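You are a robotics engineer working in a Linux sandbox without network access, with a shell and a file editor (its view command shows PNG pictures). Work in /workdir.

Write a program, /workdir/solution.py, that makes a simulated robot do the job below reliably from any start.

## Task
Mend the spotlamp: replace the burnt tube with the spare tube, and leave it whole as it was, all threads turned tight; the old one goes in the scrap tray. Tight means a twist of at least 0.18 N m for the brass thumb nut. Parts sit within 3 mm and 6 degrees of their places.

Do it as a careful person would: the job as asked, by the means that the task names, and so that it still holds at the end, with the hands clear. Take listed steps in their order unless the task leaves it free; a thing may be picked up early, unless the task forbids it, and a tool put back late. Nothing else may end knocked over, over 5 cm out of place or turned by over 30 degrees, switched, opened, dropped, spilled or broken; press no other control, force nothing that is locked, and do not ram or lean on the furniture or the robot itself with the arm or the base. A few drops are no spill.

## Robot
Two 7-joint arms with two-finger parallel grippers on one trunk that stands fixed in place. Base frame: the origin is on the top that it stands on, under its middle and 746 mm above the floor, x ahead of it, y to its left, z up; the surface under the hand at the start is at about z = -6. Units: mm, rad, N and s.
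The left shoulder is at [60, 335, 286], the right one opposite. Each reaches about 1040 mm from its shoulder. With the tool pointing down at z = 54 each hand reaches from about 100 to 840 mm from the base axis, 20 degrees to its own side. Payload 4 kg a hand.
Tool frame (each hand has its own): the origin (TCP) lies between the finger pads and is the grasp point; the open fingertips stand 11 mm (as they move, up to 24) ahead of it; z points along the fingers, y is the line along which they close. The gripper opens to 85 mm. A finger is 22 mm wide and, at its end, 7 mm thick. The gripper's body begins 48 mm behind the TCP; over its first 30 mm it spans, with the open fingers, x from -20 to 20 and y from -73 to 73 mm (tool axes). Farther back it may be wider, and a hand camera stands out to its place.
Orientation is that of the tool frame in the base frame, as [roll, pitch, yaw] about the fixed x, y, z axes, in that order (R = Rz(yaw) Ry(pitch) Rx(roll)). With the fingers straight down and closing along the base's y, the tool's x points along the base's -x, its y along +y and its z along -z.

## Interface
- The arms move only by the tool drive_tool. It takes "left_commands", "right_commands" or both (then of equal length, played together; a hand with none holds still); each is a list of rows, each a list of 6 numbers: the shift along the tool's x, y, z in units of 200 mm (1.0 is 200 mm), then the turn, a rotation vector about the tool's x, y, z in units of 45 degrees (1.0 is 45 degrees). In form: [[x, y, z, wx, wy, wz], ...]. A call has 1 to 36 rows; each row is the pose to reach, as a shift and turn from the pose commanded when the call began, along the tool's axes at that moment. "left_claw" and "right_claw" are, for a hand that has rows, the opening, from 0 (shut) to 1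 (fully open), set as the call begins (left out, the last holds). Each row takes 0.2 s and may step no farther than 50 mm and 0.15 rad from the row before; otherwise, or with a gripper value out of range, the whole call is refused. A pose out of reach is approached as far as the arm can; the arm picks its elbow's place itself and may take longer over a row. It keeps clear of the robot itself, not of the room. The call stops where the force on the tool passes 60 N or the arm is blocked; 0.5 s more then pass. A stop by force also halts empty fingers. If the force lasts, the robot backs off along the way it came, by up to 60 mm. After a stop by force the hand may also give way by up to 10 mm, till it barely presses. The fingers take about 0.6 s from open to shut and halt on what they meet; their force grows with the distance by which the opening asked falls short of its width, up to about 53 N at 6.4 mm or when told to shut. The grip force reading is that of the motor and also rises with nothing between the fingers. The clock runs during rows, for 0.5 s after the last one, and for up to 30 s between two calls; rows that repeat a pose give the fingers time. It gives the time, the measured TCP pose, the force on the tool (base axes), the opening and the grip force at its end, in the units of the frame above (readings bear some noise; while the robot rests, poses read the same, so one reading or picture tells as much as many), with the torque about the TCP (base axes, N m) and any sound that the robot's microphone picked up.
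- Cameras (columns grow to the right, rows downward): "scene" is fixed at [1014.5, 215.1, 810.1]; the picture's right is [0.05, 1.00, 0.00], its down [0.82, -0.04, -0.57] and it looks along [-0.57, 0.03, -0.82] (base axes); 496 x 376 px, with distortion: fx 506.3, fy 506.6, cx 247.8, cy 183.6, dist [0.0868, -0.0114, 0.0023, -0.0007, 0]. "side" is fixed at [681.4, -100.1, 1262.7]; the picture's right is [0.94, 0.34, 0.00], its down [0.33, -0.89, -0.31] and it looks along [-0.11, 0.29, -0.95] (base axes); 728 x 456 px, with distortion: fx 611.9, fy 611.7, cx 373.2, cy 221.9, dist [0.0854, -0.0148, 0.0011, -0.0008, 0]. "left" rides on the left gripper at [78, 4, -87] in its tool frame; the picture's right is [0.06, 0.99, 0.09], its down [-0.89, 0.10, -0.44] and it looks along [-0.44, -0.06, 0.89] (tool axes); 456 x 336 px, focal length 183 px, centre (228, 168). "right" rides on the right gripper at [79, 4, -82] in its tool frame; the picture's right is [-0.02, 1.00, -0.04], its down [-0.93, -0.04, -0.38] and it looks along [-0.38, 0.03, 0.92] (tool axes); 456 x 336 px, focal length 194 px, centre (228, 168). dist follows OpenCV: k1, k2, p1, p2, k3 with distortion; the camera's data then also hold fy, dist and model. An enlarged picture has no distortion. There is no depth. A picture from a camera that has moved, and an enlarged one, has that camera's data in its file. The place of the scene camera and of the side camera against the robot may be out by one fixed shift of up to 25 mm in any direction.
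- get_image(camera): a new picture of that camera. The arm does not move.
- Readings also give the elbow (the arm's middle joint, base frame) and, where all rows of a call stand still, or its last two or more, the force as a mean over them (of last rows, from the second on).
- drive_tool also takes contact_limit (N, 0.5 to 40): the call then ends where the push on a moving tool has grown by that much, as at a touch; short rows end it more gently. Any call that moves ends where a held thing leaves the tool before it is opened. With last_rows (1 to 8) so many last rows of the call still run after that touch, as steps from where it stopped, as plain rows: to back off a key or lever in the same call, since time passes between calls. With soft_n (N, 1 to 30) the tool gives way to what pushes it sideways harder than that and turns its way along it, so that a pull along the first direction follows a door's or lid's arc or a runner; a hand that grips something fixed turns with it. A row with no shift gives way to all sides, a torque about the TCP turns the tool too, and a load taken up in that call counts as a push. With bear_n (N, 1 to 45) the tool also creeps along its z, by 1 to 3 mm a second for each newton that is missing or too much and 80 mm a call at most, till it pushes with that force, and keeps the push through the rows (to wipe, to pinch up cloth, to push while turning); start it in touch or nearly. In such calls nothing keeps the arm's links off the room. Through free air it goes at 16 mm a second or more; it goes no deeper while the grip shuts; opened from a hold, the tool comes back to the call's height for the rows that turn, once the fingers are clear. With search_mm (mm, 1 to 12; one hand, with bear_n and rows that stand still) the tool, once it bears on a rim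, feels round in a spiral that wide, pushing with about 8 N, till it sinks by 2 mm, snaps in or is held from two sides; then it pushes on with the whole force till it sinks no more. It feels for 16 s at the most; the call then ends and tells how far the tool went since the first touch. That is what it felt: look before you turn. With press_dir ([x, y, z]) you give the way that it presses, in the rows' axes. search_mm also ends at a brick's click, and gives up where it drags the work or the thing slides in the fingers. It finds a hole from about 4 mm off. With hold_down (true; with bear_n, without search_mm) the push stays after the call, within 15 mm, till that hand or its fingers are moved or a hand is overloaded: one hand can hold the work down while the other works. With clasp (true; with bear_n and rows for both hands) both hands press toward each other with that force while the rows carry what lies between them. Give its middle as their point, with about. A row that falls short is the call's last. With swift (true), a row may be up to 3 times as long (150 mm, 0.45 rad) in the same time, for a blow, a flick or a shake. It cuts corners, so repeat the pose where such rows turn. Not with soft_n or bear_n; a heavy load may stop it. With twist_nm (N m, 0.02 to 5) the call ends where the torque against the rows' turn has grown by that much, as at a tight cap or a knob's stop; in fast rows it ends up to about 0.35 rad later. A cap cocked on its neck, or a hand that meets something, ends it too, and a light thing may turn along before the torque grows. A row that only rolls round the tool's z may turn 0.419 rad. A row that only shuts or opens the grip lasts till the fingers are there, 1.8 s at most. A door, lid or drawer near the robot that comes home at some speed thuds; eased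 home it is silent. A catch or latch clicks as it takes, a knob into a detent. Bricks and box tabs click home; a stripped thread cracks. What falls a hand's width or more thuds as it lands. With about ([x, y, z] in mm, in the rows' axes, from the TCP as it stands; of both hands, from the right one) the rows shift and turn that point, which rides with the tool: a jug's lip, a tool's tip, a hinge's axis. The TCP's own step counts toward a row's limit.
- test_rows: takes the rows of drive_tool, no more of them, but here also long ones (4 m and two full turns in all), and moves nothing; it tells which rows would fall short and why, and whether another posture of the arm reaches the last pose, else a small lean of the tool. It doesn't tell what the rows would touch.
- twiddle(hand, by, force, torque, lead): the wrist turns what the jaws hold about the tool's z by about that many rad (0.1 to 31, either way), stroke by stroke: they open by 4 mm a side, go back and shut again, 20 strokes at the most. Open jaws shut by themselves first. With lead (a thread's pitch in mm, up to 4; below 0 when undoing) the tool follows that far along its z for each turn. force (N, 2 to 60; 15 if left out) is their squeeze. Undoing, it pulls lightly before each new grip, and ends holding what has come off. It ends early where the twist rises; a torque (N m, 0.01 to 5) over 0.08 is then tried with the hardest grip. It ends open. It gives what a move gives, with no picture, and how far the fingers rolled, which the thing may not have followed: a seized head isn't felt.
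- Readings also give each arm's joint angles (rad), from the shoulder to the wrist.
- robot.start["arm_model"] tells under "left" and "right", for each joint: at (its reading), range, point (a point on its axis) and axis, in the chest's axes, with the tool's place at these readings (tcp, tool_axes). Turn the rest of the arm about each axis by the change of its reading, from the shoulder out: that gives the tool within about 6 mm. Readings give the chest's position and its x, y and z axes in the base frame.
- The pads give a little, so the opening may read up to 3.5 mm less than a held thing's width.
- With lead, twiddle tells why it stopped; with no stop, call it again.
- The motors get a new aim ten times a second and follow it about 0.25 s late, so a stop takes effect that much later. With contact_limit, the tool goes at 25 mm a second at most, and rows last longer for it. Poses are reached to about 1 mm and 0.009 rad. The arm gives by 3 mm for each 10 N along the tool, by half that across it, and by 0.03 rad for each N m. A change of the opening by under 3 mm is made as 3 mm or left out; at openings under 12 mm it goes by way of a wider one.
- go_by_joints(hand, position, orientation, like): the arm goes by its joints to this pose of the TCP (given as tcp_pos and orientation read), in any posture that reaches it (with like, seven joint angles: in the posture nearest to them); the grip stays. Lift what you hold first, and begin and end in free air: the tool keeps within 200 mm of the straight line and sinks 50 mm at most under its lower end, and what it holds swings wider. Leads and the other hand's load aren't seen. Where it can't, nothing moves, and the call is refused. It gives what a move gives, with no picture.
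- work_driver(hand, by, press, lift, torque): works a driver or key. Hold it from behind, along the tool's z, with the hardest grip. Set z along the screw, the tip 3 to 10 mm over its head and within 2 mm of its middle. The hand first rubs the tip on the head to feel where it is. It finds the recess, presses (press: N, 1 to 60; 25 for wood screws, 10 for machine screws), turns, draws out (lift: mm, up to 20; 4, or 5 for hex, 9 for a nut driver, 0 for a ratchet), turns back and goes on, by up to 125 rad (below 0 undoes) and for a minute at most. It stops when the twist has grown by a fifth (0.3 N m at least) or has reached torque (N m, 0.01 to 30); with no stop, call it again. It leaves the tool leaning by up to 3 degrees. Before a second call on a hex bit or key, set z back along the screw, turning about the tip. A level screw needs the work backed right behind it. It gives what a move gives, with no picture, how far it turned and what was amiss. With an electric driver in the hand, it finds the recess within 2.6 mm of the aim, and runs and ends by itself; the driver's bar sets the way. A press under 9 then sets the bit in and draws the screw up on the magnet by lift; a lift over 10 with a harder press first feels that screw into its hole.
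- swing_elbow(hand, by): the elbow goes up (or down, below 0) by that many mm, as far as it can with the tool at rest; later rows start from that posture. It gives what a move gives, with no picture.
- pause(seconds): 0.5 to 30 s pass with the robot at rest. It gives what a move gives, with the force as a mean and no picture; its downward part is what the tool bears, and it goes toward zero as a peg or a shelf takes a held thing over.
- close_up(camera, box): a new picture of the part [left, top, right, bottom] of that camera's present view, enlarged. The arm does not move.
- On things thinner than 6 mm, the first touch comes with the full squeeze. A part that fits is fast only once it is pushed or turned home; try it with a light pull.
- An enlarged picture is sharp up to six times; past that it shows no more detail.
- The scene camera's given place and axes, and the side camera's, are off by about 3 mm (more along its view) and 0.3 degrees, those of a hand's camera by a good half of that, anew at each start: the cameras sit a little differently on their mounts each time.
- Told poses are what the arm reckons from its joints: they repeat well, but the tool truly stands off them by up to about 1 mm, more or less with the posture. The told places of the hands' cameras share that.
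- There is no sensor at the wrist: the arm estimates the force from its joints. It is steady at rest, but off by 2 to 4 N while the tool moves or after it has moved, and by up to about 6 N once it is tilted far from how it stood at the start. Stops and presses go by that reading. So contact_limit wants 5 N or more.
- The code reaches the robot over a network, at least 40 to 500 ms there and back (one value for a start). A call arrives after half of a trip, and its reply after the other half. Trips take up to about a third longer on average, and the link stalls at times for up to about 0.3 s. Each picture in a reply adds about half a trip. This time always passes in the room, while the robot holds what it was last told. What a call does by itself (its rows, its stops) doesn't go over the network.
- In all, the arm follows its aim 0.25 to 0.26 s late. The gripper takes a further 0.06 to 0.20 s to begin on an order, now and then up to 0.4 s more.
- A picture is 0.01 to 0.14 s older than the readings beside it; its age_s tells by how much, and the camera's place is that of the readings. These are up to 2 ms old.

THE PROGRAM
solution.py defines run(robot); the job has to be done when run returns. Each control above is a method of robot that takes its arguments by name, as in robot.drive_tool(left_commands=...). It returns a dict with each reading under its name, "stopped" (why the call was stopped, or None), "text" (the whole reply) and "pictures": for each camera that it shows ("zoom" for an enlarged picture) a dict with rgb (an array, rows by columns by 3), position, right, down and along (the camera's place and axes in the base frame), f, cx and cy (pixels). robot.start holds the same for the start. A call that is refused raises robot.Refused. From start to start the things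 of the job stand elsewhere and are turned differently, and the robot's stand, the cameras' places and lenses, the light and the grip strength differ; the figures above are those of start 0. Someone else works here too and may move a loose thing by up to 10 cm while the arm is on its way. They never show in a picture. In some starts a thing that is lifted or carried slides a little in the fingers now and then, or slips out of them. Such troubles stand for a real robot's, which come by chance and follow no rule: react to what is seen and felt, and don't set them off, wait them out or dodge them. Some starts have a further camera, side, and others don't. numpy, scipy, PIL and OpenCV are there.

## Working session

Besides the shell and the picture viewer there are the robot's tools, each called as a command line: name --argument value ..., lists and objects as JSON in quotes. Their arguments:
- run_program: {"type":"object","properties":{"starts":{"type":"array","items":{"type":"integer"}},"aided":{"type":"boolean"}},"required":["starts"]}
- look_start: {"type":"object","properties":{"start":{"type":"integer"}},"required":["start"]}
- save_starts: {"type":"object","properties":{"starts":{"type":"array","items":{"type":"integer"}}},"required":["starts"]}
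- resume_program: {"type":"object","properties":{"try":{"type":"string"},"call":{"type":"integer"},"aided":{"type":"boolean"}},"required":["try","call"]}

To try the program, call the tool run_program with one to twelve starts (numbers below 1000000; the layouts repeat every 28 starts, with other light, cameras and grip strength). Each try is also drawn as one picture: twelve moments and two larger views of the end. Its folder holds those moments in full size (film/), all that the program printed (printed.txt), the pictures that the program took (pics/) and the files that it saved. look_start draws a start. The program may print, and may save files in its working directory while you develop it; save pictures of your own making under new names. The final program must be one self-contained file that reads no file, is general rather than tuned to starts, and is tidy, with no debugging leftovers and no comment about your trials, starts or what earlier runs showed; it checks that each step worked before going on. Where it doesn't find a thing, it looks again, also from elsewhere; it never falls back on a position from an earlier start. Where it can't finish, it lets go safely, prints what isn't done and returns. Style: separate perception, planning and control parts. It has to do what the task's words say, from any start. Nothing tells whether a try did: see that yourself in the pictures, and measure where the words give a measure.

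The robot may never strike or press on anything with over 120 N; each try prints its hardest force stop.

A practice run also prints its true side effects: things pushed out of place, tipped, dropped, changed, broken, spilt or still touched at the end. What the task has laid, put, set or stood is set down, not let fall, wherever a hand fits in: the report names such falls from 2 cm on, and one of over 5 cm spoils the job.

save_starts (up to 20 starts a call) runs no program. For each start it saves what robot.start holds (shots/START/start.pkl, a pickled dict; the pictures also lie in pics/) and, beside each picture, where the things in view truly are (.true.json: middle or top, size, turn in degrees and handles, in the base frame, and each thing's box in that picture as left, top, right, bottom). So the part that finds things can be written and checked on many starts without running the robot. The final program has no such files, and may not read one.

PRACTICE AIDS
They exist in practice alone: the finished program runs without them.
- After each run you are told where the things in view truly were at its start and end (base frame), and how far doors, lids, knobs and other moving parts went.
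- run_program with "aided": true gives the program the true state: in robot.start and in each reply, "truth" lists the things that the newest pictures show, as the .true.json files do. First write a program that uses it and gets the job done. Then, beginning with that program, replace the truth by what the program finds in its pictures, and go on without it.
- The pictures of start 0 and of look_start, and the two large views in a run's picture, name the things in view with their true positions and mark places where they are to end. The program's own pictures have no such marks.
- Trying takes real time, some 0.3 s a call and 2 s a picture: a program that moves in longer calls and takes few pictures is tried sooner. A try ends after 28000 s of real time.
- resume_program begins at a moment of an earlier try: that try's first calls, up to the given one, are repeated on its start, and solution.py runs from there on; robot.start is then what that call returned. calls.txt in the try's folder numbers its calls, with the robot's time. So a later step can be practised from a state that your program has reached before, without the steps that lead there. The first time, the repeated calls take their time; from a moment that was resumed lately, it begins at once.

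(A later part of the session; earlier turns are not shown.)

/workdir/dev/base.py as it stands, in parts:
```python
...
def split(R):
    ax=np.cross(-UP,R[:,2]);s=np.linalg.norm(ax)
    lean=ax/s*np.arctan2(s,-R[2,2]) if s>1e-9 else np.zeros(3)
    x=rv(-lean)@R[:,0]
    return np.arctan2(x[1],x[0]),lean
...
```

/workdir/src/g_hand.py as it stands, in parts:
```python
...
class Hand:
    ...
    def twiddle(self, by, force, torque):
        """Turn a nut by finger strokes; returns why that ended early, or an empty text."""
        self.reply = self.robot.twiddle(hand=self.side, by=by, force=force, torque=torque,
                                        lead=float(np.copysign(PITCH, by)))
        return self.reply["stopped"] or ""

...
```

run_program --starts '[0,1,19,20]' --aided true

```text
start 0: the program ran to its end; ended at 1111 s after 342 calls; force stops 0; side effects: none; picture: runs/015_start0/film.png
truly, at the start (base frame, mm): lamp housing middle [456.0, 319.0, 35.0], turned 13.0 degrees; tube middle [463.0, 288.0, 34.0], turned 13.0 degrees; spare tube middle [665.0, 380.0, 2.0], turned -56.0 degrees; tube middle [449.0, 350.0, 34.0], turned 13.0 degrees; tube retainer middle [456.0, 319.0, 48.0], turned 13.0 degrees; filter screen middle [456.0, 319.0, 65.0], turned 13.0 degrees; safety grille middle [456.0, 319.0, 74.0], turned 13.0 degrees; brass thumb nut middle [372.0, 300.0, 73.0], turned -147.0 degrees; brass thumb nut middle [541.0, 338.0, 73.0], turned -134.0 degrees; burnt tube middle [456.0, 319.0, 34.0], turned 13.0 degrees; scrap top [579.0, 201.0, -2.0], turned 145.0 degrees; spotlamp leaflet middle [348.0, 508.0, 118.0], turned 41.0 degrees; scrap tray middle [579.0, 201.0, 8.0], turned 145.0 degrees
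truly, at the end (base frame, mm): lamp housing middle [456.0, 319.0, 35.0], turned 13.0 degrees; tube middle [464.0, 288.0, 34.0], turned 13.0 degrees; spare tube middle [457.0, 319.0, 34.0], turned 13.0 degrees; tube middle [449.0, 349.0, 34.0], turned 13.0 degrees; tube retainer middle [456.0, 319.0, 48.0], turned 13.0 degrees; filter screen middle [457.0, 319.0, 65.0], turned 13.0 degrees; safety grille middle [455.0, 319.0, 73.0], turned 13.0 degrees; brass thumb nut middle [372.0, 299.0, 72.0], turned -83.0 degrees; brass thumb nut middle [541.0, 338.0, 72.0], turned -80.0 degrees; burnt tube middle [580.0, 202.0, 5.0], turned 54.0 degrees; scrap top [579.0, 201.0, -2.0], turned 145.0 degrees; spotlamp leaflet middle [348.0, 508.0, 118.0], turned 41.0 degrees; scrap tray middle [579.0, 201.0, 8.0], turned 145.0 degrees
The far thumb nut is tight at 0.3 N m.
The near thumb nut is tight at 0.3 N m.
The spotlamp is mended.

start 1: the program ran to its end; ended at 608 s after 167 calls; force stops 0; side effects: none; picture: runs/015_start1/film.png
truly, at the start (base frame, mm): lamp housing middle [473.0, 382.0, 35.0], turned 44.0 degrees; tube middle [495.0, 359.0, 34.0], turned 44.0 degrees; spare tube middle [729.0, 273.0, 2.0], turned 29.0 degrees; tube middle [451.0, 404.0, 34.0], turned 44.0 degrees; tube retainer middle [473.0, 382.0, 48.0], turned 44.0 degrees; filter screen middle [473.0, 382.0, 65.0], turned 44.0 degrees; safety grille middle [473.0, 382.0, 73.0], turned 44.0 degrees; brass thumb nut middle [411.0, 321.0, 71.0], turned 44.0 degrees; brass thumb nut middle [536.0, 442.0, 71.0], turned 44.0 degrees; burnt tube middle [473.0, 382.0, 34.0], turned 44.0 degrees; scrap top [655.0, 559.0, -2.0], turned -87.0 degrees; spotlamp leaflet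 middle [362.0, 527.0, 122.0], turned 50.0 degrees; ointment mill leaflet middle [143.0, 632.0, 122.0], turned -129.0 degrees; scrap tray middle [655.0, 559.0, 8.0], turned -87.0 degrees
truly, at the end (base frame, mm): lamp housing middle [473.0, 382.0, 35.0], turned 44.0 degrees; tube middle [495.0, 358.0, 34.0], turned 44.0 degrees; spare tube middle [729.0, 273.0, 2.0], turned 29.0 degrees; tube middle [451.0, 404.0, 34.0], turned 44.0 degrees; tube retainer middle [358.0, 50.0, 0.0], turned 44.0 degrees; filter screen middle [526.0, 186.0, 5.0], turned 44.0 degrees; safety grille middle [245.0, 129.0, 8.0], turned 44.0 degrees; brass thumb nut middle [606.0, 313.0, 2.0], turned 18.0 degrees; brass thumb nut middle [373.0, 218.0, 2.0], turned 6.0 degrees; burnt tube middle [473.0, 381.0, 34.0], turned 44.0 degrees; scrap top [655.0, 559.0, -2.0], turned -87.0 degrees
Setback: the tube retainer does not show in the fingers as it should.
Setback: the tube retainer does not show in the fingers as it should.
Setback: the tube retainer does not show in the fingers as it should.
Setback: the tube retainer does not show in the fingers as it should.
Setback: the tube retainer does not show in the fingers as it should.
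Not done: take off the tube retainer; put the burnt tube in the scrap tray; fit the spare tube; put back the tube retainer; put back the filter screen; put back the safety grille; screw the far thumb nut tight; screw the near thumb nut tight.

start 19: the program ran to its end; ended at 329 s after 109 calls; force stops 0; side effects: none; picture: runs/015_start19/film.png
truly, at the start (base frame, mm): lamp housing middle [655.0, 34.0, 40.0], turned 31.0 degrees; tube middle [672.0, 5.0, 39.0], turned 31.0 degrees; spare tube middle [822.0, 240.0, 5.0], turned -132.0 degrees; tube middle [638.0, 63.0, 39.0], turned 31.0 degrees; tube retainer middle [655.0, 34.0, 54.0], turned 31.0 degrees; filter screen middle [655.0, 34.0, 72.0], turned 31.0 degrees; safety grille middle [655.0, 34.0, 81.0], turned 31.0 degrees; brass thumb nut middle [576.0, -13.0, 80.0], turned 166.0 degrees; brass thumb nut middle [734.0, 81.0, 80.0], turned -159.0 degrees; burnt tube middle [655.0, 34.0, 39.0], turned 31.0 degrees; scrap top [681.0, 319.0, 1.0], turned -86.0 degrees; spotlamp leaflet middle [487.0, 422.0, 122.0], turned 44.0 degrees; scrap tray middle [681.0, 319.0, 12.0], turned -86.0 degrees; ointment mill leaflet middle [269.0, 531.0, 122.0], turned -142.0 degrees
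truly, at the end (base frame, mm): lamp housing middle [657.0, 30.0, 40.0], turned 36.0 degrees; tube middle [676.0, 2.0, 39.0], turned 35.0 degrees; spare tube middle [822.0, 240.0, 5.0], turned -132.0 degrees; tube middle [638.0, 57.0, 39.0], turned 35.0 degrees; tube retainer middle [657.0, 30.0, 54.0], turned 35.0 degrees; filter screen middle [657.0, 30.0, 72.0], turned 35.0 degrees; safety grille middle [657.0, 30.0, 81.0], turned 35.0 degrees; brass thumb nut middle [582.0, -24.0, 80.0], turned 171.0 degrees; brass thumb nut middle [731.0, 83.0, 84.0], turned 170.0 degrees; burnt tube middle [657.0, 30.0, 39.0], turned 36.0 degrees; scrap top [681.0, 319.0, 1.0], turned -86.0 degrees; tube rest middle [880.0, 199.0, 7.0], turned 31.0 degrees; scrap tray middle [681.0, 319.0, 12.0], turned -86.0 degrees
Setback: the far thumb nut did not come off in the fingers: the twist at the wrist rose to the torque asked for.
Setback: the far thumb nut is no longer where it was.
Setback: the far thumb nut is no longer where it was.
Setback: the far thumb nut is no longer where it was.
Setback: the far thumb nut is no longer where it was.
Not done: take off the far thumb nut; take off the near thumb nut; take off the safety grille; take off the filter screen; take off the tube retainer; put the burnt tube in the scrap tray; fit the spare tube; put back the tube retainer; put back the filter screen; put back the safety grille; screw the far thumb nut tight; screw the near thumb nut tight.

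start 20: the program ran to its end; ended at 711 s after 208 calls; force stops 0; side effects: om leaflet was pushed out of place; picture: runs/015_start20/film.png
truly, at the start (base frame, mm): lamp housing middle [515.0, -217.0, 33.0], turned -16.0 degrees; tube middle [506.0, -249.0, 32.0], turned -16.0 degrees; spare tube middle [743.0, -398.0, 3.0], turned -154.0 degrees; tube middle [524.0, -185.0, 32.0], turned -16.0 degrees; tube retainer middle [515.0, -217.0, 47.0], turned -16.0 degrees; filter screen middle [515.0, -217.0, 65.0], turned -16.0 degrees; safety grille middle [515.0, -217.0, 74.0], turned -16.0 degrees; brass thumb nut middle [428.0, -192.0, 72.0], turned -16.0 degrees; brass thumb nut middle [603.0, -242.0, 72.0], turned -16.0 degrees; burnt tube middle [515.0, -217.0, 32.0], turned -16.0 degrees; scrap top [770.0, -218.0, -5.0], turned 124.0 degrees; spotlamp leaflet middle [530.0, 0.0, 132.0], turned 3.0 degrees; ointment mill leaflet middle [481.0, 272.0, 132.0], turned -175.0 degrees; tube rest middle [778.0, -354.0, 1.0], turned -8.0 degrees
truly, at the end (base frame, mm): lamp housing middle [515.0, -217.0, 33.0], turned -16.0 degrees; tube middle [506.0, -249.0, 32.0], turned -16.0 degrees; spare tube middle [743.0, -398.0, 3.0], turned -154.0 degrees; tube middle [524.0, -185.0, 32.0], turned -16.0 degrees; tube retainer middle [184.0, -17.0, -3.0], turned -9.0 degrees; filter screen middle [160.0, -157.0, 2.0], turned -1.0 degrees; safety grille middle [327.0, -333.0, 5.0], turned -16.0 degrees; brass thumb nut middle [472.0, -358.0, -1.0], turned -35.0 degrees; brass thumb nut middle [313.0, -221.0, -1.0], turned 175.0 degrees; burnt tube middle [515.0, -217.0, 32.0], turned -16.0 degrees; scrap top [770.0, -218.0, -5.0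], turned 124.0 degrees; gear guard middle [213.0, 467.0, 50.0], turned -175.0 degrees; gear guard middle [154.0, 435.0, 50.0], turned 18.0 degrees; outlet chute middle [293.0, 639.0, 26.0], turned -85.0 degrees; clamp bar middle [323.0, 516.0, 1.0], turned -171.0 degrees; spotlamp leaflet middle [516.0, 73.0, 132.0], turned -15.0 degrees
Setback: there is no room on the table to lay the parts aside.
Setback: there is no room on the table to lay the parts aside.
Setback: there is no room on the table to lay the parts aside.
Setback: there is no room on the table to lay the parts aside.
Setback: there is no room on the table to lay the parts aside.
Not done: take off the tube retainer; put the burnt tube in the scrap tray; fit the spare tube; put back the tube retainer; put back the filter screen; put back the safety grille; screw the far thumb nut tight; screw the near thumb nut tight.
```

```bash
cd /workdir && cat dev/lg.sh && W=230 dev/lg.sh 015_start19 | tail -60
```

```text
#!/bin/bash
# lg.sh RUN [pattern]
grep -E "${2:-^(==|  \*)|STOP|twidd|Error|real}" /workdir/runs/$1*/log.txt | sed -E "s/np.float64//g; s/ +/ /g; s/'TRUE', //; s/recognise //; s/STOP stopped in/STOP/; s/\((left|right) hand\)//; s/[']//g; s/\.0([],])/\1/g; s/,//g" | cut -c1-${W:-210}
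== step 0 survey [] call 0
 * sight [646.88 37.16 -4. ] [652.88 33.17 -4. ] 1.041 0.862
 * #0 lamp SHUT_LAMP [655.15 34.15 -3.76] yaw -149.2 tilt 0.0 d [0. 0. 0.] sup 0.91 col 1.00 ([655 34 40] 31 0 -3.0)
 * 1.052 [-1.09 2.79 -3.91 -0. 0. 0. ]
 * rated [((1.29) array([824. 247. -7.])) ((1.28) array([824. 247. -7.]))]
 * #1 SPARE [821.9 239.53 3.49] yaw -132.1 tilt 0.1 d [ 6.53 3.47 11.23] sup 0.96 col 0.95 ([822 240 5] -132 169 -5.0)
 * rated []
 * rated [((1.3) array([681. 320. -4.])) ((0.95) array([699. 321. -4.]))]
 * #2 TRAY [680.82 318.9 -3.57] yaw 3.8 tilt 0.0 d [-0.68 -0.69 0.07] sup 1.00 col 0.92 ([681 319 12] -86 0 -3.0)
 * layouts 16 256
 * aside [(array([411. 86.]) 46) (array([427. -98.]) 31) (array([235. -58.]) 46) (array([563. 150.]) 31) (array([619. 182.]) 31)] tall 139
== step 1 undo_nut [far thumb nut] call 57
 * #3 GRILLE [654.83 33.85 65.01] yaw 30.7 tilt 0.2 d [-0.43 -0.09 -0.15] sup 0.94 col 0.88 ([655 34 81] 31 0 66.0)
 * #4 NUT [733.5 80.89 69.59] yaw 30.7 tilt 0.0 d [0.44 0.28 0.02] sup 0.97 col 0.89 ([734 81 80] -159 0 72.0)
 * #5 NUT [732.29 81.11 69.73] yaw 30.7 tilt 0.0 d [-0.93 0.8 0.14] sup 0.89 col 0.95 ([734 81 80] -159 0 72.0)
 * short -0.992 [-0.3 0.31] False
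66 twidd l 0 {by: -17 force: 50 torque: 0.6 lead: -1.0} t 146.9 [733.3 80.6 98.5] h130.4 [0.6 0.1] F [-0.1 -0.5 0.1] Tz -0.04 w 36.7 g 0.0 j -2.628 [fingers rolled: -12.043]
68 twidd l 0 {by: -17 force: 50 torque: 0.6 lead: -1.0} t 219.2 [734.2 80.2 100.4] h130.1 [-0.5 0.1] F [0 0.7 -0.6] Tz -0.1 w 35.6 g 0.1 j -2.601 [fingers rolled: -12.566]
70 twidd l 0 {by: -17 force: 50 torque: 0.6 lead: -1.0} t 277.2 [733.6 81 101.3] h-42.3 [0.4 0.5] F [-0.9 -1 0.4] Tz -0.17 w 35.9 g 0.4 j 0.382 STOP the twist at the wrist rose to the torque asked for [fingers rolled: -6.301]
 * SETBACK the far thumb nut did not come off in the fingers: the twist at the wrist rose to the torque asked for
== step 1 undo_nut [far thumb nut] call 72
 * #6 GRILLE [656.06 29.99 65.11] yaw 34.9 tilt 0.9 d [-0.92 -3.94 -0.05] sup 0.77 col 0.89 ([657 30 81] 35 0 66.0)
 * #7 NUT [731.02 83.06 69.75] yaw 34.9 tilt 0.0 d [0.62 0.68 0.18] sup 0.95 col 0.95 ([731 83 84] 170 0 76.0)
 * #8 NUT [727.16 84.21 69.87] yaw 34.9 tilt 0.0 d [-2.51 3.16 0.12] sup 0.80 col 0.95 ([731 83 84] 170 0 76.0)
 * SETBACK the far thumb nut is no longer where it was
== step 1 undo_nut [far thumb nut] call 82
 * #9 GRILLE [656.37 29.93 65.4 ] yaw 35.4 tilt 0.4 d [ 0.23 -0.23 0.24] sup 0.95 col 0.88 ([657 30 81] 35 0 66.0)
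 * #10 NUT [730.87 82.8 69.76] yaw 35.4 tilt 0.0 d [ 0.13 -0.14 0.18] sup 0.96 col 0.95 ([731 83 84] 170 0 76.0)
 * #11 NUT [727.13 84.42 69.86] yaw 35.4 tilt 0.0 d [-2.11 3.48 0.11] sup 0.80 col 0.95 ([731 83 84] 170 0 76.0)
 * SETBACK the far thumb nut is no longer where it was
== step 1 undo_nut [far thumb nut] call 91
 * #12 GRILLE [656.78 29.93 65.03] yaw 35.5 tilt 0.3 d [ 0.33 -0.23 -0.13] sup 0.97 col 0.88 ([657 30 81] 35 0 66.0)
 * #13 NUT [731.09 83.01 69.75] yaw 35.5 tilt 0.0 d [ 0.1 -0.02 0.18] sup 0.97 col 0.95 ([731 83 84] 170 0 76.0)
 * #14 NUT [727. 84.23 69.86] yaw 35.5 tilt 0.0 d [-2.61 3.37 0.11] sup 0.78 col 0.95 ([731 83 84] 170 0 76.0)
 * SETBACK the far thumb nut is no longer where it was
== step 1 undo_nut [far thumb nut] call 100
 * #15 GRILLE [656.71 29.94 65.02] yaw 35.5 tilt 0.2 d [-0.05 0.04 -0.14] sup 0.95 col 0.88 ([657 30 81] 35 0 66.0)
 * #16 NUT [730.9 82.95 69.76] yaw 35.5 tilt 0.0 d [-0.05 0.06 0.18] sup 0.95 col 0.95 ([731 83 84] 170 0 76.0)
 * #17 NUT [727.24 84.28 69.86] yaw 35.5 tilt 0.0 d [-2.21 3.21 0.11] sup 0.82 col 0.95 ([731 83 84] 170 0 76.0)
 * SETBACK the far thumb nut is no longer where it was
real 451 s cpu 10
```

```bash
cd /workdir && sed -n '/^60 /,/^73 /p' runs/015_start19/log.txt | cut -c1-330; echo; grep -E "twidd" runs/015_start0/log.txt runs/015_start1/log.txt runs/015_start20/log.txt | cut -c1-300; sed -n 64,72p runs/015_start19/calls.txt | cut -c1-600
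```

```text
runs/015_start0/log.txt:61 twidd l 0 {'by': -17.0, 'force': 50.0, 'torque': 0.6, 'lead': -1.0} t 155.1 [540.9, 337.7, 92.6] h-149.7 [0.4 0. ] F [-0.3, 0.3, -0.7] Tz 0.17 w 35.5 g 0.1 j -2.899  ['fingers rolled: -16.232']
runs/015_start0/log.txt:63 twidd l 0 {'by': -17.0, 'force': 50.0, 'torque': 0.6, 'lead': -1.0} t 224.2 [541.7, 337.7, 99.0] h-150.2 [0.  0.4] F [-0.1, 1.1, -0.9] Tz 0.14 w 22.8 g 52.9 j -2.962 STOP it has come off its thread and is still held ['fingers rolled: -12.566']
runs/015_start0/log.txt:81 twidd l 0 {'by': -17.0, 'force': 50.0, 'torque': 0.6, 'lead': -1.0} t 317.5 [371.5, 299.8, 92.5] h-136.6 [ 0.  -0.3] F [-1.0, 0.5, -0.9] Tz 0.03 w 34.8 g 0.1 j -2.971  ['fingers rolled: -13.439']
runs/015_start0/log.txt:83 twidd l 0 {'by': -17.0, 'force': 50.0, 'torque': 0.6, 'lead': -1.0} t 389.2 [371.5, 299.7, 94.1] h-136.8 [-0.2  0.5] F [0.6, -0.1, 0.7] Tz 0.16 w 34.8 g 0.0 j -3.004  ['fingers rolled: -12.566']
runs/015_start0/log.txt:85 twidd l 0 {'by': -17.0, 'force': 50.0, 'torque': 0.6, 'lead': -1.0} t 409.8 [371.8, 300.2, 99.9] h-136.8 [-0.1  0. ] F [0.5, 0.5, -1.0] Tz 0.07 w 22.8 g 52.9 j -2.936 STOP it has come off its thread and is still held ['fingers rolled: -3.142']
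runs/015_start0/log.txt:308 twidd l 0 {'by': 15.0, 'force': 20.0, 'torque': 0.3, 'lead': 1.0} t 791.4 [541.0, 338.1, 92.6] h-140.0 [0.8 0.4] F [0.2, 0.3, -1.6] Tz 0.05 w 34.8 g 0.1 j 1.984  ['fingers rolled: 14.992']
runs/015_start0/log.txt:311 twidd l 0 {'by': 15.0, 'force': 20.0, 'torque': 0.3, 'lead': 1.0} t 862.4 [541.1, 338.0, 91.8] h-99.6 [0.3 0.2] F [1.1, 0.4, -1.7] Tz 0.01 w 35.2 g 0.2 j 1.414  ['fingers rolled: 14.992']
runs/015_start0/log.txt:315 twidd l 0 {'by': 15.0, 'force': 20.0, 'torque': 0.3, 'lead': 1.0} t 904.9 [541.4, 338.1, 91.1] h-54.8 [-0.6 -0.3] F [1.3, 1.6, -0.7] Tz 0.0 w 34.8 g 0.1 j 0.796 STOP the twist at the wrist rose to the torque asked for ['fingers rolled: 6.178']
runs/015_start0/log.txt:334 twidd l 0 {'by': 15.0, 'force': 20.0, 'torque': 0.3, 'lead': 1.0} t 994.2 [371.6, 299.1, 93.2] h-140.0 [-0.8 -0.2] F [0.4, 0.8, -1.0] Tz -0.04 w 34.8 g 0.1 j 1.705  ['fingers rolled: 14.992']
runs/015_start0/log.txt:336 twidd l 0 {'by': 15.0, 'force': 20.0, 'torque': 0.3, 'lead': 1.0} t 1054.5 [371.7, 299.3, 91.1] h120.2 [-0.1  0.8] F [1.6, -0.1, -0.1] Tz 0.13 w 34.8 g 0.0 j 3.049  ['fingers rolled: 14.312']
runs/015_start0/log.txt:339 twidd l 0 {'by': 15.0, 'force': 20.0, 'torque': 0.3, 'lead': 1.0} t 1105.6 [371.8, 298.6, 88.9] h-56.8 [0.5 0.1] F [0.3, 0.4, -0.1] Tz 0.34 w 34.5 g 0.1 j 0.531 STOP the twist at the wrist rose to the torque asked for ['fingers rolled: 6.964']
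runs/015_start1/log.txt:62 twidd l 0 {'by': -17.0, 'force': 50.0, 'torque': 0.6, 'lead': -1.0} t 141.8 [536.4, 443.4, 91.9] h-137.7 [-0.1 -0.4] F [0.2, 0.1, 0.2] Tz 0.08 w 34.4 g 0.0 j -2.845  ['fingers rolled: -13.09']
runs/015_start1/log.txt:65 twidd l 0 {'by': -17.0, 'force': 50.0, 'torque': 0.6, 'lead': -1.0} t 215.5 [535.2, 443.2, 94.9] h-138.1 [-0.1 -0.1] F [1.2, 1.0, -0.3] Tz -0.13 w 34.7 g 0.1 j -2.927  ['fingers rolled: -12.566']
runs/015_start1/log.txt:67 twidd l 0 {'by': -17.0, 'force': 50.0, 'torque': 0.6, 'lead': -1.0} t 269.3 [535.3, 443.4, 101.2] h-138.4 [ 0.3 -0.2] F [-0.4, -0.5, -0.1] Tz -0.12 w 22.7 g 95.1 j -2.953 STOP it has come off its thread and is still held ['fingers rolled: -9.425']
runs/015_start1/log.txt:85 twidd l 0 {'by': -17.0, 'force': 50.0, 'torque': 0.6, 'lead': -1.0} t 379.0 [411.8, 322.4, 92.5] h-133.5 [ 0.4 -0.9] F [-0.6, -1.3, 0.6] Tz -0.07 w 35.3 g 0.1 j -3.018  ['fingers rolled: -16.057']
runs/015_start1/log.txt:87 twidd l 0 {'by': -17.0, 'force': 50.0, 'torque': 0.6, 'lead': -1.0} t 450.6 [411.6, 321.9, 94.4] h-133.7 [0.1 0.6] F [-1.1, 0.0, -0.2] Tz -0.01 w 35.3 g 0.1 j -3.039  ['fingers rolled: -12.566']
runs/015_start1/log.txt:88 twidd l 0 {'by': -17.0, 'force': 50.0, 'torque': 0.6, 'lead': -1.0} t 485.9 [411.5, 322.1, 100.2] h-133.8 [-0.4  0.1] F [0.2, 0.9, -0.2] Tz -0.07 w 24.4 g 95.7 j -2.971 STOP it has come off its thread and is still held ['fingers rolled: -6.283']
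runs/015_start20/log.txt:75 twidd r 0 {'by': -17.0, 'force': 50.0, 'torque': 0.6, 'lead': -1.0} t 158.3 [602.2, -241.7, 91.8] h-159.8 [ 0.5 -0.2] F [-1.1, 0.3, 0.7] Tz 0.02 w 37.1 g 0.0 j 2.899  ['fingers rolled: -12.741']
runs/015_start20/log.txt:77 twidd r 0 {'by': -17.0, 'force': 50.0, 'torque': 0.6, 'lead': -1.0} t 231.5 [602.5, -241.2, 93.7] h-160.2 [-0.4  0.8] F [-0.7, 0.2, 1.7] Tz -0.15 w 36.8 g 0.0 j 2.838  ['fingers rolled: -12.566']
runs/015_start20/log.txt:79 twidd r 0 {'by': -17.0, 'force': 50.0, 'torque': 0.6, 'lead': -1.0} t 300.8 [601.5, -241.8, 100.9] h-160.4 [ 0.1 -0.4] F [0.2, -0.3, 1.3] Tz -0.24 w 24.0 g 71.3 j 2.817 STOP it has come off its thread and is still held ['fingers rolled: -12.566']
runs/015_start20/log.txt:98 twidd r 0 {'by': -17.0, 'force': 50.0, 'torque': 0.6, 'lead': -1.0} t 391.6 [427.6, -191.3, 92.2] h-119.4 [-0.2  0.2] F [-0.6, -1.4, 0.7] Tz -0.07 w 35.5 g 0.1 j 2.946  ['fingers rolled: -13.265']
runs/015_start20/log.txt:99 twidd r 0 {'by': -17.0, 'force': 50.0, 'torque': 0.6, 'lead': -1.0} t 462.5 [427.8, -191.0, 94.6] h-119.5 [ 0.8 -0.7] F [-0.9, -0.9, 2.8] Tz 0.0 w 35.8 g 0.1 j 2.95  ['fingers rolled: -12.566']
runs/015_start20/log.txt:101 twidd r 0 {'by': -17.0, 'force': 50.0, 'torque': 0.6, 'lead': -1.0} t 536.2 [427.1, -191.4, 96.1] h-119.8 [-0.2  0.5] F [-0.2, 0.4, 2.7] Tz 0.05 w 35.8 g 0.1 j 2.941  ['fingers rolled: -12.566']
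runs/015_start20/log.txt:104 twidd r 0 {'by': -17.0, 'force': 50.0, 'torque': 0.6, 'lead': -1.0} t 557.8 [428.0, -191.5, 101.2] h-119.9 [0.1 0. ] F [-0.4, 0.8, 1.3] Tz -0.2 w 24.0 g 71.9 j 2.946 STOP it has come off its thread and is still held ['fingers rolled: -3.142']
64 81.4 s close_up
65 83.9 s drive_tool
66 146.9 s twiddle
67 147.9 s drive_tool
68 219.2 s twiddle
69 220.2 s drive_tool
70 277.2 s twiddle
71 278.6 s drive_tool
72 280.4 s drive_tool
```

View /workdir/runs/015_start19/film.png

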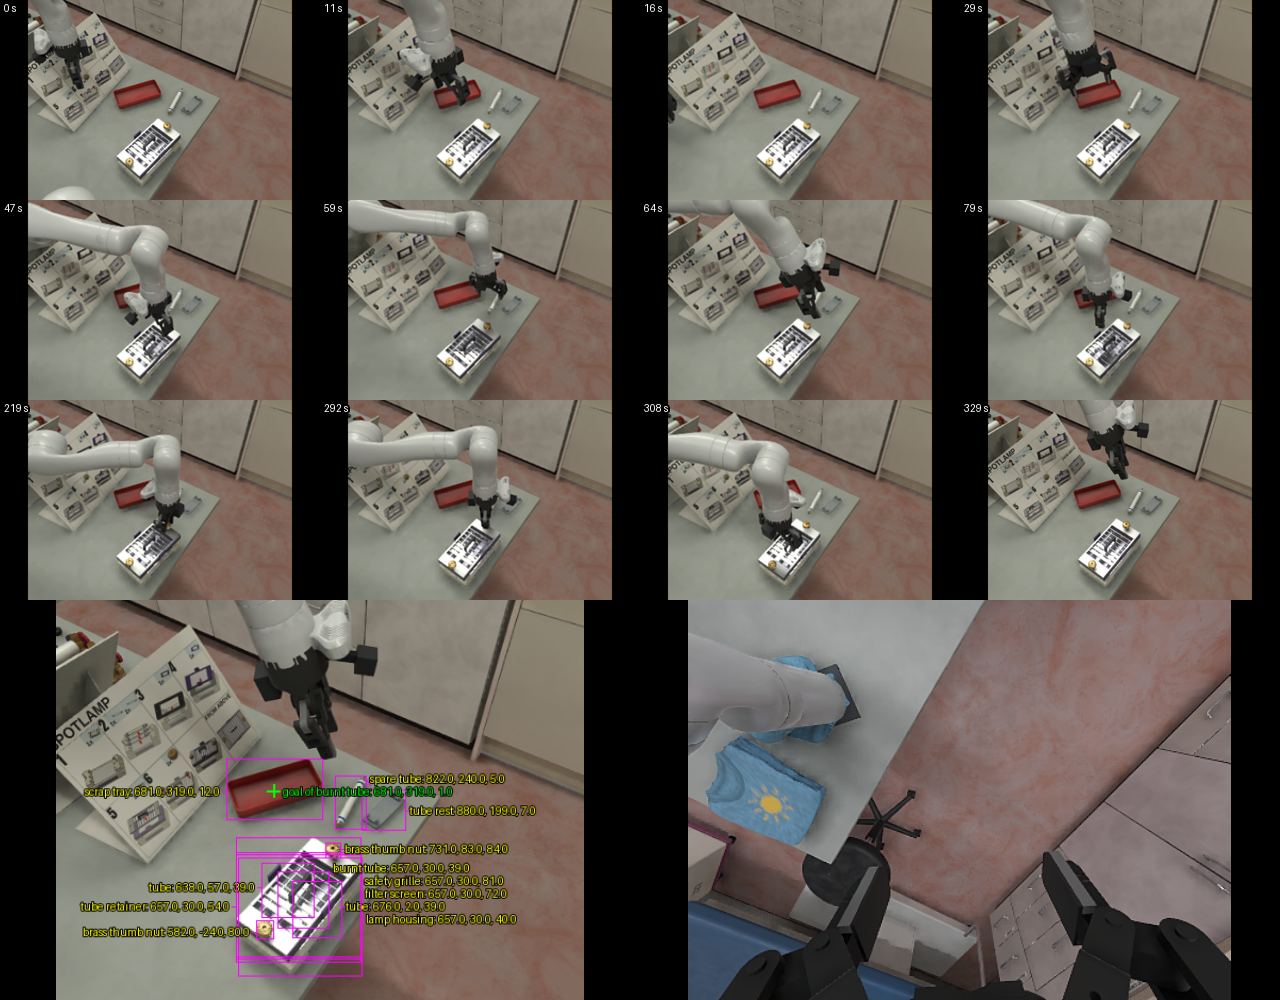

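```bash
cd /workdir && cat dev/build.py; ls dev; cat dev/wrap*.py 2>/dev/null | head -120; grep -nE "^ *(6[4-9]|7[0-2]) " runs/015_start19/log.txt | cut -c1-300
```

```text
"""build.py final | dev [last_step] | resume RUN STEP [last_step] [extra.py]"""
import sys,glob,base64,re
src=''.join(open(f).read() for f in sorted(glob.glob('/workdir/src/*.py')))
a=sys.argv[1:];ex=open(a.pop()).read() if a[-1].endswith('.py') else ''
if a[0]=='final': src=''.join(l for l in src.splitlines(True) if '# DEV' not in l)
else:
    res=None;last=a[1:]
    if a[0]=='resume':
        f,=glob.glob(f'/workdir/runs/{a[1]}/state_{a[2]}_*.bin');n=int(f.split('_')[-1][:-4]);last=a[3:]
        res=(int(a[2]),n,base64.b64encode(open(f,'rb').read()).decode());print('resume runs/%s at call'%a[1],n)
    src+=open('/workdir/dev/wrap.py').read()+f'\n_RESUME={res!r}\n_LAST={int(last[0]) if last else None}\n'+ex
compile(src,'solution.py','exec');open('/workdir/solution.py','w').write(src)
base.py
build.py
geo.py
lg.sh
lib.py
lib2.py
mont.py
ortho.py
pix.py
summ.py
summ2.py
t1.py
t2.py
t3.py
wrap.py

# ---------------- DEV WRAPPER
import pickle, base64, zlib, io, traceback, time
np.set_printoptions(precision=2, suppress=True, linewidth=250)
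_LOG = open('log.txt', 'w'); _FITS = []; _N = [0]; _TRUTH = []
_KINDS = dict(RETAINER=RETAINER, SCREEN=SCREEN, GRILLE=GRILLE, SPARE=SPARE, BURNT=BURNT, NUT=NUT, TRAY=TRAY)
_TN = dict(RETAINER='tube retainer', SCREEN='filter screen', GRILLE='safety grille', SPARE='spare tube', BURNT='burnt tube', NUT='brass thumb nut', TRAY='scrap tray')
def _nm(o): return next((k for k, v in globals().items() if v is o and k.isupper()), '?')
def _f(x): return '%.3f' % x if isinstance(x, (float, np.floating)) else str(x).replace('\n', '')
def trace(*a):
    if len(a) == 6 and isinstance(a[3], Fit):
        tag, kind, guess, fit, share, views = a; n = _nm(kind)
        T = [t for t in _TRUTH if t['name'] == _TN.get(n, 'lamp housing')]
        t = min(T, key=lambda t: apart(np.array(t['centre']), fit.pose.p), default=None)
        _FITS.append((_N[0], tag, n, (guess.p, guess.R), (fit.pose.p, fit.pose.R), fit.scale, [(getattr(v, 'call', -1), v.mount, v.tool and (v.tool.p, v.tool.R), v.opening, v.light) for v in views]))
        a = ('#%d' % (len(_FITS) - 1), tag, n, fit.pose.p, 'yaw %.1f tilt %.1f' % (np.degrees(fit.pose.yaw), np.degrees(fit.pose.tilt)), 'd', guess.R.T @ (fit.pose.p - guess.p), 'sup %.2f col %.2f' % (fit.support, share), t and ('TRUE', t['centre'], t['yaw'], t['tilt'], t['foot_top_z'][0]))
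    print('  *', *map(_f, a), file=_LOG, flush=True)
_vi = View.__init__
def _vinit(self, *a, **k): _vi(self, *a, **k); self.call = _N[0]
View.__init__ = _vinit
class _Proxy:
    def __init__(s, r): s._r = r; s.start = r.start; s.Refused = r.Refused
    def __getattr__(s, name):
        def call(**k):
            r = getattr(s._r, name)(**k); _N[0] += 1
            if r.get('truth'): _TRUTH[:] = r['truth']
            r.pop('truth', None)
            for c, p in r.get('pictures', {}).items(): _PICS[_N[0]] = dict(p, rgb=cv2.imencode('.jpg', np.asarray(p['rgb'])[:, :, ::-1], [cv2.IMWRITE_JPEG_QUALITY, 97, cv2.IMWRITE_JPEG_SAMPLING_FACTOR, cv2.IMWRITE_JPEG_SAMPLING_FACTOR_444])[1])
            if 'left_tcp_pos' in r and name not in ('get_image', 'close_up'):
                h = k.get('hand') or ('left' if 'left_commands' in k else 'right' if 'right_commands' in k else _SIDE[0]); _SIDE[0] = h
                hd, le = heading_and_lean(Rotation.from_euler('xyz', r[h + '_orientation']).as_matrix())
                ex = [x[:150] for x in r['text'].split('\n') if not x.startswith(('left_', 'right_', 'chest', 'time_s', 'left joints', 'right joints', 'stopped', 'strokes'))]
                o = {a[:6]: (round(b, 2) if isinstance(b, float) else b) for a, b in k.items() if 'commands' not in a and a != 'hand'}
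                print(_N[0], name[:5], h[0], len(k.get(h + '_commands', [])), o or '', 't', r['time_s'], r[h + '_tcp_pos'], 'h%.1f' % np.degrees(hd), np.degrees(le[:2]).round(1), 'F', r[h + '_wrist_force'], 'Tz', r[h + '_wrist_torque'][2], 'w', r[h + '_grip_width'], 'g', r[h + '_grasp_force'], 'j', r[h + '_joint angles'][6], ('STOP ' + r['stopped'][:130].replace('the force on the tool changed by as much as was asked', 'touch').split('; the commanded')[0]) if r['stopped'] else '', ex or '', file=_LOG, flush=True)
            return r
        return call
_PICS = {}; _SIDE = ['left']
class _P(pickle.Pickler):
    def persistent_id(s, o):
        if isinstance(o, _Proxy): return 'robot'
        if isinstance(o, (Kind, Shape)): return _nm(o)
        if isinstance(o, type) and globals().get(o.__name__) is o and o.__module__ == Job.__module__: return o.__name__
def _dump(job):
    b = io.BytesIO(); _P(b).dump(job.__dict__); return zlib.compress(b.getvalue())
def _undump(data, robot):
    class U(pickle.Unpickler):
        def persistent_load(s, i): return robot if i == 'robot' else globals()[i]
    return U(io.BytesIO(zlib.decompress(data))).load()
_run, _steps = run, Job.steps
def _dev_steps(job):
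    first = 0
    if _RESUME:
        first, _N[0], data = _RESUME; job.__dict__.update(_undump(base64.b64decode(data), job.robot)); job.fitter.hand.reply = job.robot.start
    out = []
    for i, st in list(enumerate(_steps(job)))[first:_LAST]:
        k = next(j for j, x in enumerate(st) if callable(x))
        def f(*a, i=i, g=st[k]):
            if i: open('state_%d_%d.bin' % (i, _N[0]), 'wb').write(_dump(job))
            print('== step', i, g.__name__, [getattr(x, 'name', x) for x in a], 'call', _N[0], file=_LOG, flush=True)
            return g(*a)
        out.append((*st[:k], f, *st[k + 1:]))
    _JOB.append(job)
    return out
Job.steps = _dev_steps; _JOB = []
def run(robot):
    t0 = time.time()
    try:
        _run(_Proxy(robot))
        if 'extra' in globals(): extra(_JOB[0])
    except Exception: print(traceback.format_exc()[-700:]); print(traceback.format_exc(), file=_LOG, flush=True)
    finally: pickle.dump((_FITS, _PICS), open('fits.pkl', 'wb')); print('real %.0f s cpu %.0f' % (time.time() - t0, time.process_time()), file=_LOG, flush=True)
41:65 drive l 9 {'contac': 6.5} t 83.9 [733.2, 81.2, 95.1] h-20.3 [-0.6 -1.1] F [-1.8, -0.8, 0.3] Tz -0.12 w 38.9 g 0.0 j -0.127  
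43:66 twidd l 0 {'by': -17.0, 'force': 50.0, 'torque': 0.6, 'lead': -1.0} t 146.9 [733.3, 80.6, 98.5] h130.4 [0.6 0.1] F [-0.1, -0.5, 0.1] Tz -0.04 w 36.7 g 0.0 j -2.628  ['fingers rolled: -12.043']
44:67 drive l 2  t 147.9 [733.4, 80.7, 98.4] h130.4 [0.1 0.2] F [-0.1, 0.5, -1.5] Tz -0.07 w 36.7 g 0.6 j -2.627  
45:68 twidd l 0 {'by': -17.0, 'force': 50.0, 'torque': 0.6, 'lead': -1.0} t 219.2 [734.2, 80.2, 100.4] h130.1 [-0.5  0.1] F [0.0, 0.7, -0.6] Tz -0.1 w 35.6 g 0.1 j -2.601  ['fingers rolled: -12.566']
46:69 drive l 2  t 220.2 [733.0, 80.5, 100.8] h130.1 [-0.1 -0.1] F [2.0, 0.0, -0.7] Tz -0.1 w 35.6 g 0.3 j -2.602  
47:70 twidd l 0 {'by': -17.0, 'force': 50.0, 'torque': 0.6, 'lead': -1.0} t 277.2 [733.6, 81.0, 101.3] h-42.3 [0.4 0.5] F [-0.9, -1.0, 0.4] Tz -0.17 w 35.9 g 0.4 j 0.382 STOP the twist at the wrist rose to the torque asked for ['fingers rolled: -6.301']
49:71 drive l 3 {'left_c': 0.52} t 278.6 [733.6, 81.1, 101.3] h-42.3 [0.4 0.5] F [-0.9, -1.0, 0.3] Tz -0.16 w 44.0 g 0.0 j 0.382  
50:72 drive l 6  t 280.4 [733.2, 81.4, 131.1] h-42.3 [-0.3 -1.7] F [0.9, -0.1, 0.1] Tz -0.34 w 44.0 g 0.0 j 0.377  
```

```bash
cd /workdir && cat > solution.py <<'E'
def run(robot):
    def show(r):
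        T={t['name']+str(i):(t['centre'],t['yaw']) for i,t in enumerate(robot.get_image(camera='left').get('truth',[])) if 'nut' in t['name'] or 'housing' in t['name']}
        print(r['time_s'],r['left_tcp_pos'],r['left_orientation'],r['left_wrist_force'],r['left_wrist_torque'],r['left_joint angles'],r['stopped'],[l for l in r['text'].split('\n') if 'rolled' in l or 'strokes' in l],list(T.values()))
    show(robot.start)
    for k in range(5):
        r=robot.twiddle(hand='left',by=-3.1,force=50,torque=0.6,lead=-1.0);show(r)
        if r['stopped'] and 'off' in r['stopped']: break
E
```

```text
(no output)
```

resume_program --try "runs/015_start19" --call 69 --aided true

```text
start 19: the program ran to its end; ended at 249 s after 3 calls; force stops 0; side effects: uv nut1 is still touched; picture: runs/016_start19/film.png
truly, at the start (base frame, mm): lamp housing middle [655.0, 34.0, 40.0], turned 31.0 degrees; tube middle [672.0, 5.0, 39.0], turned 31.0 degrees; spare tube middle [822.0, 240.0, 5.0], turned -132.0 degrees; tube middle [638.0, 63.0, 39.0], turned 31.0 degrees; tube retainer middle [655.0, 34.0, 54.0], turned 31.0 degrees; filter screen middle [655.0, 34.0, 72.0], turned 31.0 degrees; safety grille middle [655.0, 34.0, 81.0], turned 31.0 degrees; brass thumb nut middle [576.0, -13.0, 80.0], turned 166.0 degrees; brass thumb nut middle [734.0, 81.0, 80.0], turned -159.0 degrees; burnt tube middle [655.0, 34.0, 39.0], turned 31.0 degrees; scrap top [681.0, 319.0, 1.0], turned -86.0 degrees; spotlamp leaflet middle [487.0, 422.0, 122.0], turned 44.0 degrees; scrap tray middle [681.0, 319.0, 12.0], turned -86.0 degrees; ointment mill leaflet middle [269.0, 531.0, 122.0], turned -142.0 degrees
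truly, at the end (base frame, mm): lamp housing middle [655.0, 34.0, 40.0], turned 31.0 degrees; tube middle [672.0, 5.0, 39.0], turned 31.0 degrees; spare tube middle [822.0, 240.0, 5.0], turned -132.0 degrees; tube middle [638.0, 62.0, 39.0], turned 31.0 degrees; tube retainer middle [655.0, 34.0, 54.0], turned 31.0 degrees; filter screen middle [655.0, 34.0, 72.0], turned 31.0 degrees; safety grille middle [655.0, 34.0, 81.0], turned 31.0 degrees; brass thumb nut middle [576.0, -13.0, 80.0], turned 166.0 degrees; brass thumb nut middle [733.0, 81.0, 89.0], turned -17.0 degrees; burnt tube middle [655.0, 34.0, 39.0], turned 31.0 degrees; scrap top [681.0, 319.0, 1.0], turned -86.0 degrees; tube rest middle [880.0, 199.0, 7.0], turned 31.0 degrees; scrap tray middle [681.0, 319.0, 12.0], turned -86.0 degrees; spotlamp leaflet middle [487.0, 422.0, 122.0], turned 44.0 degrees
220.2 [733.1, 80.4, 100.6] [3.141, 0.002, 2.271] [2.0, 0.0, -0.7] [0.08, 0.07, -0.1] [0.37, 1.276, 0.136, 0.283, -0.129, 1.583, -2.602] None [] [([655.0, 34.0, 40.0], 31.0), ([576.0, -13.0, 80.0], 166.0), ([734.0, 81.0, 84.0], 166.0)]
248.8 [733.4, 81.0, 106.4] [3.136, 0.002, 2.201] [1.4, -1.3, -0.6] [0.25, 0.02, -0.18] [0.372, 1.271, 0.154, 0.281, -0.143, 1.59, -2.532] it has come off its thread and is still held ['fingers rolled: -3.107', 'strokes: 3'] [([655.0, 34.0, 40.0], 31.0), ([576.0, -13.0, 80.0], 166.0), ([734.0, 81.0, 89.0], -17.0)]
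```

```bash
cd /workdir && cat > solution.py <<'E'
import numpy as np
from scipy.spatial.transform import Rotation
def run(robot):
    def show(r):
        T={t['name']+str(i):(t['centre'],t['yaw'],t['tilt']) for i,t in enumerate(robot.get_image(camera='left').get('truth',[])) if 'nut' in t['name'] or 'housing' in t['name']}
        print(r['time_s'],r['left_tcp_pos'],r['left_orientation'],r['left_wrist_force'],r['left_wrist_torque'],r['left_joint angles'][3],r['stopped'],[l for l in r['text'].split('\n') if 'rolled' in l or 'strokes' in l],list(T.values()))
    r=robot.start
    show(r)
    R=Rotation.from_euler('xyz',r['left_orientation']).as_matrix()
    d=R.T@(np.array([731,83,100.5])-r['left_tcp_pos'])/200
    r=robot.drive_tool(left_commands=[[*map(float,d),0,0,0]]*3);show(r)
    for k in range(5):
        r=robot.twiddle(hand='left',by=-3.1,force=50,torque=0.4,lead=-1.0);show(r)
        if r['stopped'] and 'off' in r['stopped']: break
E
```

```text
(no output)
```

resume_program --try "runs/015_start19" --call 70 --aided true

```text
start 19: the program ran to its end; ended at 347 s after 13 calls; force stops 0; side effects: the hand isn't clear of uv grille; uv housing hangs over the edge; picture: runs/017_start19/film.png
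truly, at the start (base frame, mm): lamp housing middle [655.0, 34.0, 40.0], turned 31.0 degrees; tube middle [672.0, 5.0, 39.0], turned 31.0 degrees; spare tube middle [822.0, 240.0, 5.0], turned -132.0 degrees; tube middle [638.0, 63.0, 39.0], turned 31.0 degrees; tube retainer middle [655.0, 34.0, 54.0], turned 31.0 degrees; filter screen middle [655.0, 34.0, 72.0], turned 31.0 degrees; safety grille middle [655.0, 34.0, 81.0], turned 31.0 degrees; brass thumb nut middle [576.0, -13.0, 80.0], turned 166.0 degrees; brass thumb nut middle [734.0, 81.0, 80.0], turned -159.0 degrees; burnt tube middle [655.0, 34.0, 39.0], turned 31.0 degrees; scrap top [681.0, 319.0, 1.0], turned -86.0 degrees; spotlamp leaflet middle [487.0, 422.0, 122.0], turned 44.0 degrees; scrap tray middle [681.0, 319.0, 12.0], turned -86.0 degrees; ointment mill leaflet middle [269.0, 531.0, 122.0], turned -142.0 degrees
truly, at the end (base frame, mm): lamp housing middle [679.0, -5.0, 40.0], turned 65.0 degrees; tube middle [709.0, -20.0, 39.0], turned 65.0 degrees; spare tube middle [822.0, 240.0, 5.0], turned -132.0 degrees; tube middle [649.0, 9.0, 39.0], turned 65.0 degrees; tube retainer middle [679.0, -5.0, 54.0], turned 64.0 degrees; filter screen middle [679.0, -4.0, 72.0], turned 64.0 degrees; safety grille middle [679.0, -4.0, 81.0], turned 64.0 degrees; brass thumb nut middle [639.0, -88.0, 80.0], turned -160.0 degrees; brass thumb nut middle [718.0, 78.0, 84.0], turned -160.0 degrees; burnt tube middle [679.0, -6.0, 39.0], turned 65.0 degrees; scrap top [681.0, 319.0, 1.0], turned -86.0 degrees; tube rest middle [880.0, 199.0, 7.0], turned 31.0 degrees; scrap tray middle [681.0, 319.0, 12.0], turned -86.0 degrees; spotlamp leaflet middle [487.0, 422.0, 122.0], turned 44.0 degrees
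277.2 [733.8, 81.0, 101.1] [3.14, 0.011, -0.738] [-0.9, -1.0, 0.4] [0.22, -0.14, -0.17] 0.182 the twist at the wrist rose to the torque asked for ['fingers rolled: -6.301', 'strokes: 5'] [([657.0, 30.0, 40.0], 36.0, 0), ([582.0, -24.0, 80.0], 171.0, 0), ([731.0, 83.0, 84.0], 170.0, 0)]
278.6 [731.5, 82.7, 100.8] [3.14, 0.011, -0.738] [-0.4, 0.6, 0.1] [0.01, -0.19, -0.14] 0.253 None [] [([657.0, 30.0, 40.0], 36.0, 0), ([582.0, -24.0, 80.0], 171.0, 0), ([731.0, 83.0, 84.0], 170.0, 0)]
292.2 [730.7, 82.2, 100.6] [3.137, 0.017, -0.639] [0.3, 0.4, 0.4] [0.06, -0.11, -0.18] 0.197 the twist at the wrist rose to the torque asked for ['fingers rolled: -0.052', 'strokes: 2'] [([660.0, 23.0, 40.0], 42.0, 0), ([592.0, -38.0, 80.0], 177.0, 0), ([728.0, 83.0, 84.0], 176.0, 0)]
305.8 [730.1, 81.2, 100.5] [3.133, 0.023, -0.536] [-0.1, -0.5, -1.5] [0.14, -0.16, -0.23] 0.154 the twist at the wrist rose to the torque asked for ['fingers rolled: -0.035', 'strokes: 2'] [([664.0, 16.0, 40.0], 48.0, 0), ([603.0, -52.0, 80.0], -177.0, 0), ([726.0, 84.0, 84.0], -177.0, 0)]
319.4 [729.9, 81.1, 100.3] [3.136, 0.026, -0.47] [1.2, -0.6, 0.8] [0.23, 0.06, -0.26] 0.133 the twist at the wrist rose to the torque asked for ['fingers rolled: -0.035', 'strokes: 2'] [([666.0, 14.0, 40.0], 50.0, 0), ([607.0, -56.0, 80.0], -175.0, 0), ([725.0, 84.0, 84.0], -174.0, 0)]
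333.1 [729.9, 79.1, 100.8] [3.138, 0.028, -0.377] [0.2, 0.9, -0.6] [-0.07, -0.15, -0.18] 0.07 the twist at the wrist rose to the torque asked for ['fingers rolled: -0.035', 'strokes: 2'] [([673.0, 3.0, 40.0], 58.0, 0), ([625.0, -75.0, 80.0], -167.0, 0), ([721.0, 81.0, 84.0], -167.0, 0)]
347.1 [728.7, 75.7, 101.9] [3.138, 0.028, -0.239] [0.5, -0.3, -1.1] [0.16, -0.08, -0.17] 0.038 the twist at the wrist rose to the torque asked for ['fingers rolled: -0.052', 'strokes: 2'] [([679.0, -5.0, 40.0], 65.0, 0), ([639.0, -88.0, 80.0], -160.0, 0), ([718.0, 78.0, 84.0], -160.0, 0)]
```

```bash
cd /workdir && cat > solution.py <<'E'
import numpy as np
from scipy.spatial.transform import Rotation
def run(robot):
    def show(r):
        T={t['name']+str(i):(t['centre'],t['yaw'],t['tilt']) for i,t in enumerate(robot.get_image(camera='left').get('truth',[])) if 'nut' in t['name'] or 'housing' in t['name']}
        print(r['time_s'],r['left_tcp_pos'],r['left_orientation'],r['left_wrist_force'],r['left_wrist_torque'],r['left_joint angles'][3],r['left_grip_width'],r['stopped'],[l for l in r['text'].split('\n') if 'rolled' in l or 'strokes' in l or 'sound' in l],list(T.values()))
        return r
    r=robot.start
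    def mv(d,n=3,**k):
        R=Rotation.from_euler('xyz',r['left_orientation']).as_matrix()
        d=R.T@np.array(d)/200
        return show(robot.drive_tool(left_commands=[[*map(float,d*min(1,(i+1)/n)),0,0,0] for i in range(n+2)],**k))
    r=mv(np.array([731,83,100.5])-r['left_tcp_pos'])
    r=mv([0,0,0],left_claw=0)
    r=mv([-24,8,0],12)
    r=mv([0,0,3],3)
    r=mv([0,0,-3],3)
    r=mv([0,0,0],left_claw=0.45)
    for by in (-1,1,-3.1,-3.1):
        r=show(robot.twiddle(hand='left',by=by,force=50,torque=0.3,lead=float(np.sign(by))))
        if r['stopped'] and 'off' in r['stopped']: break
E
```

```text
(no output)
```

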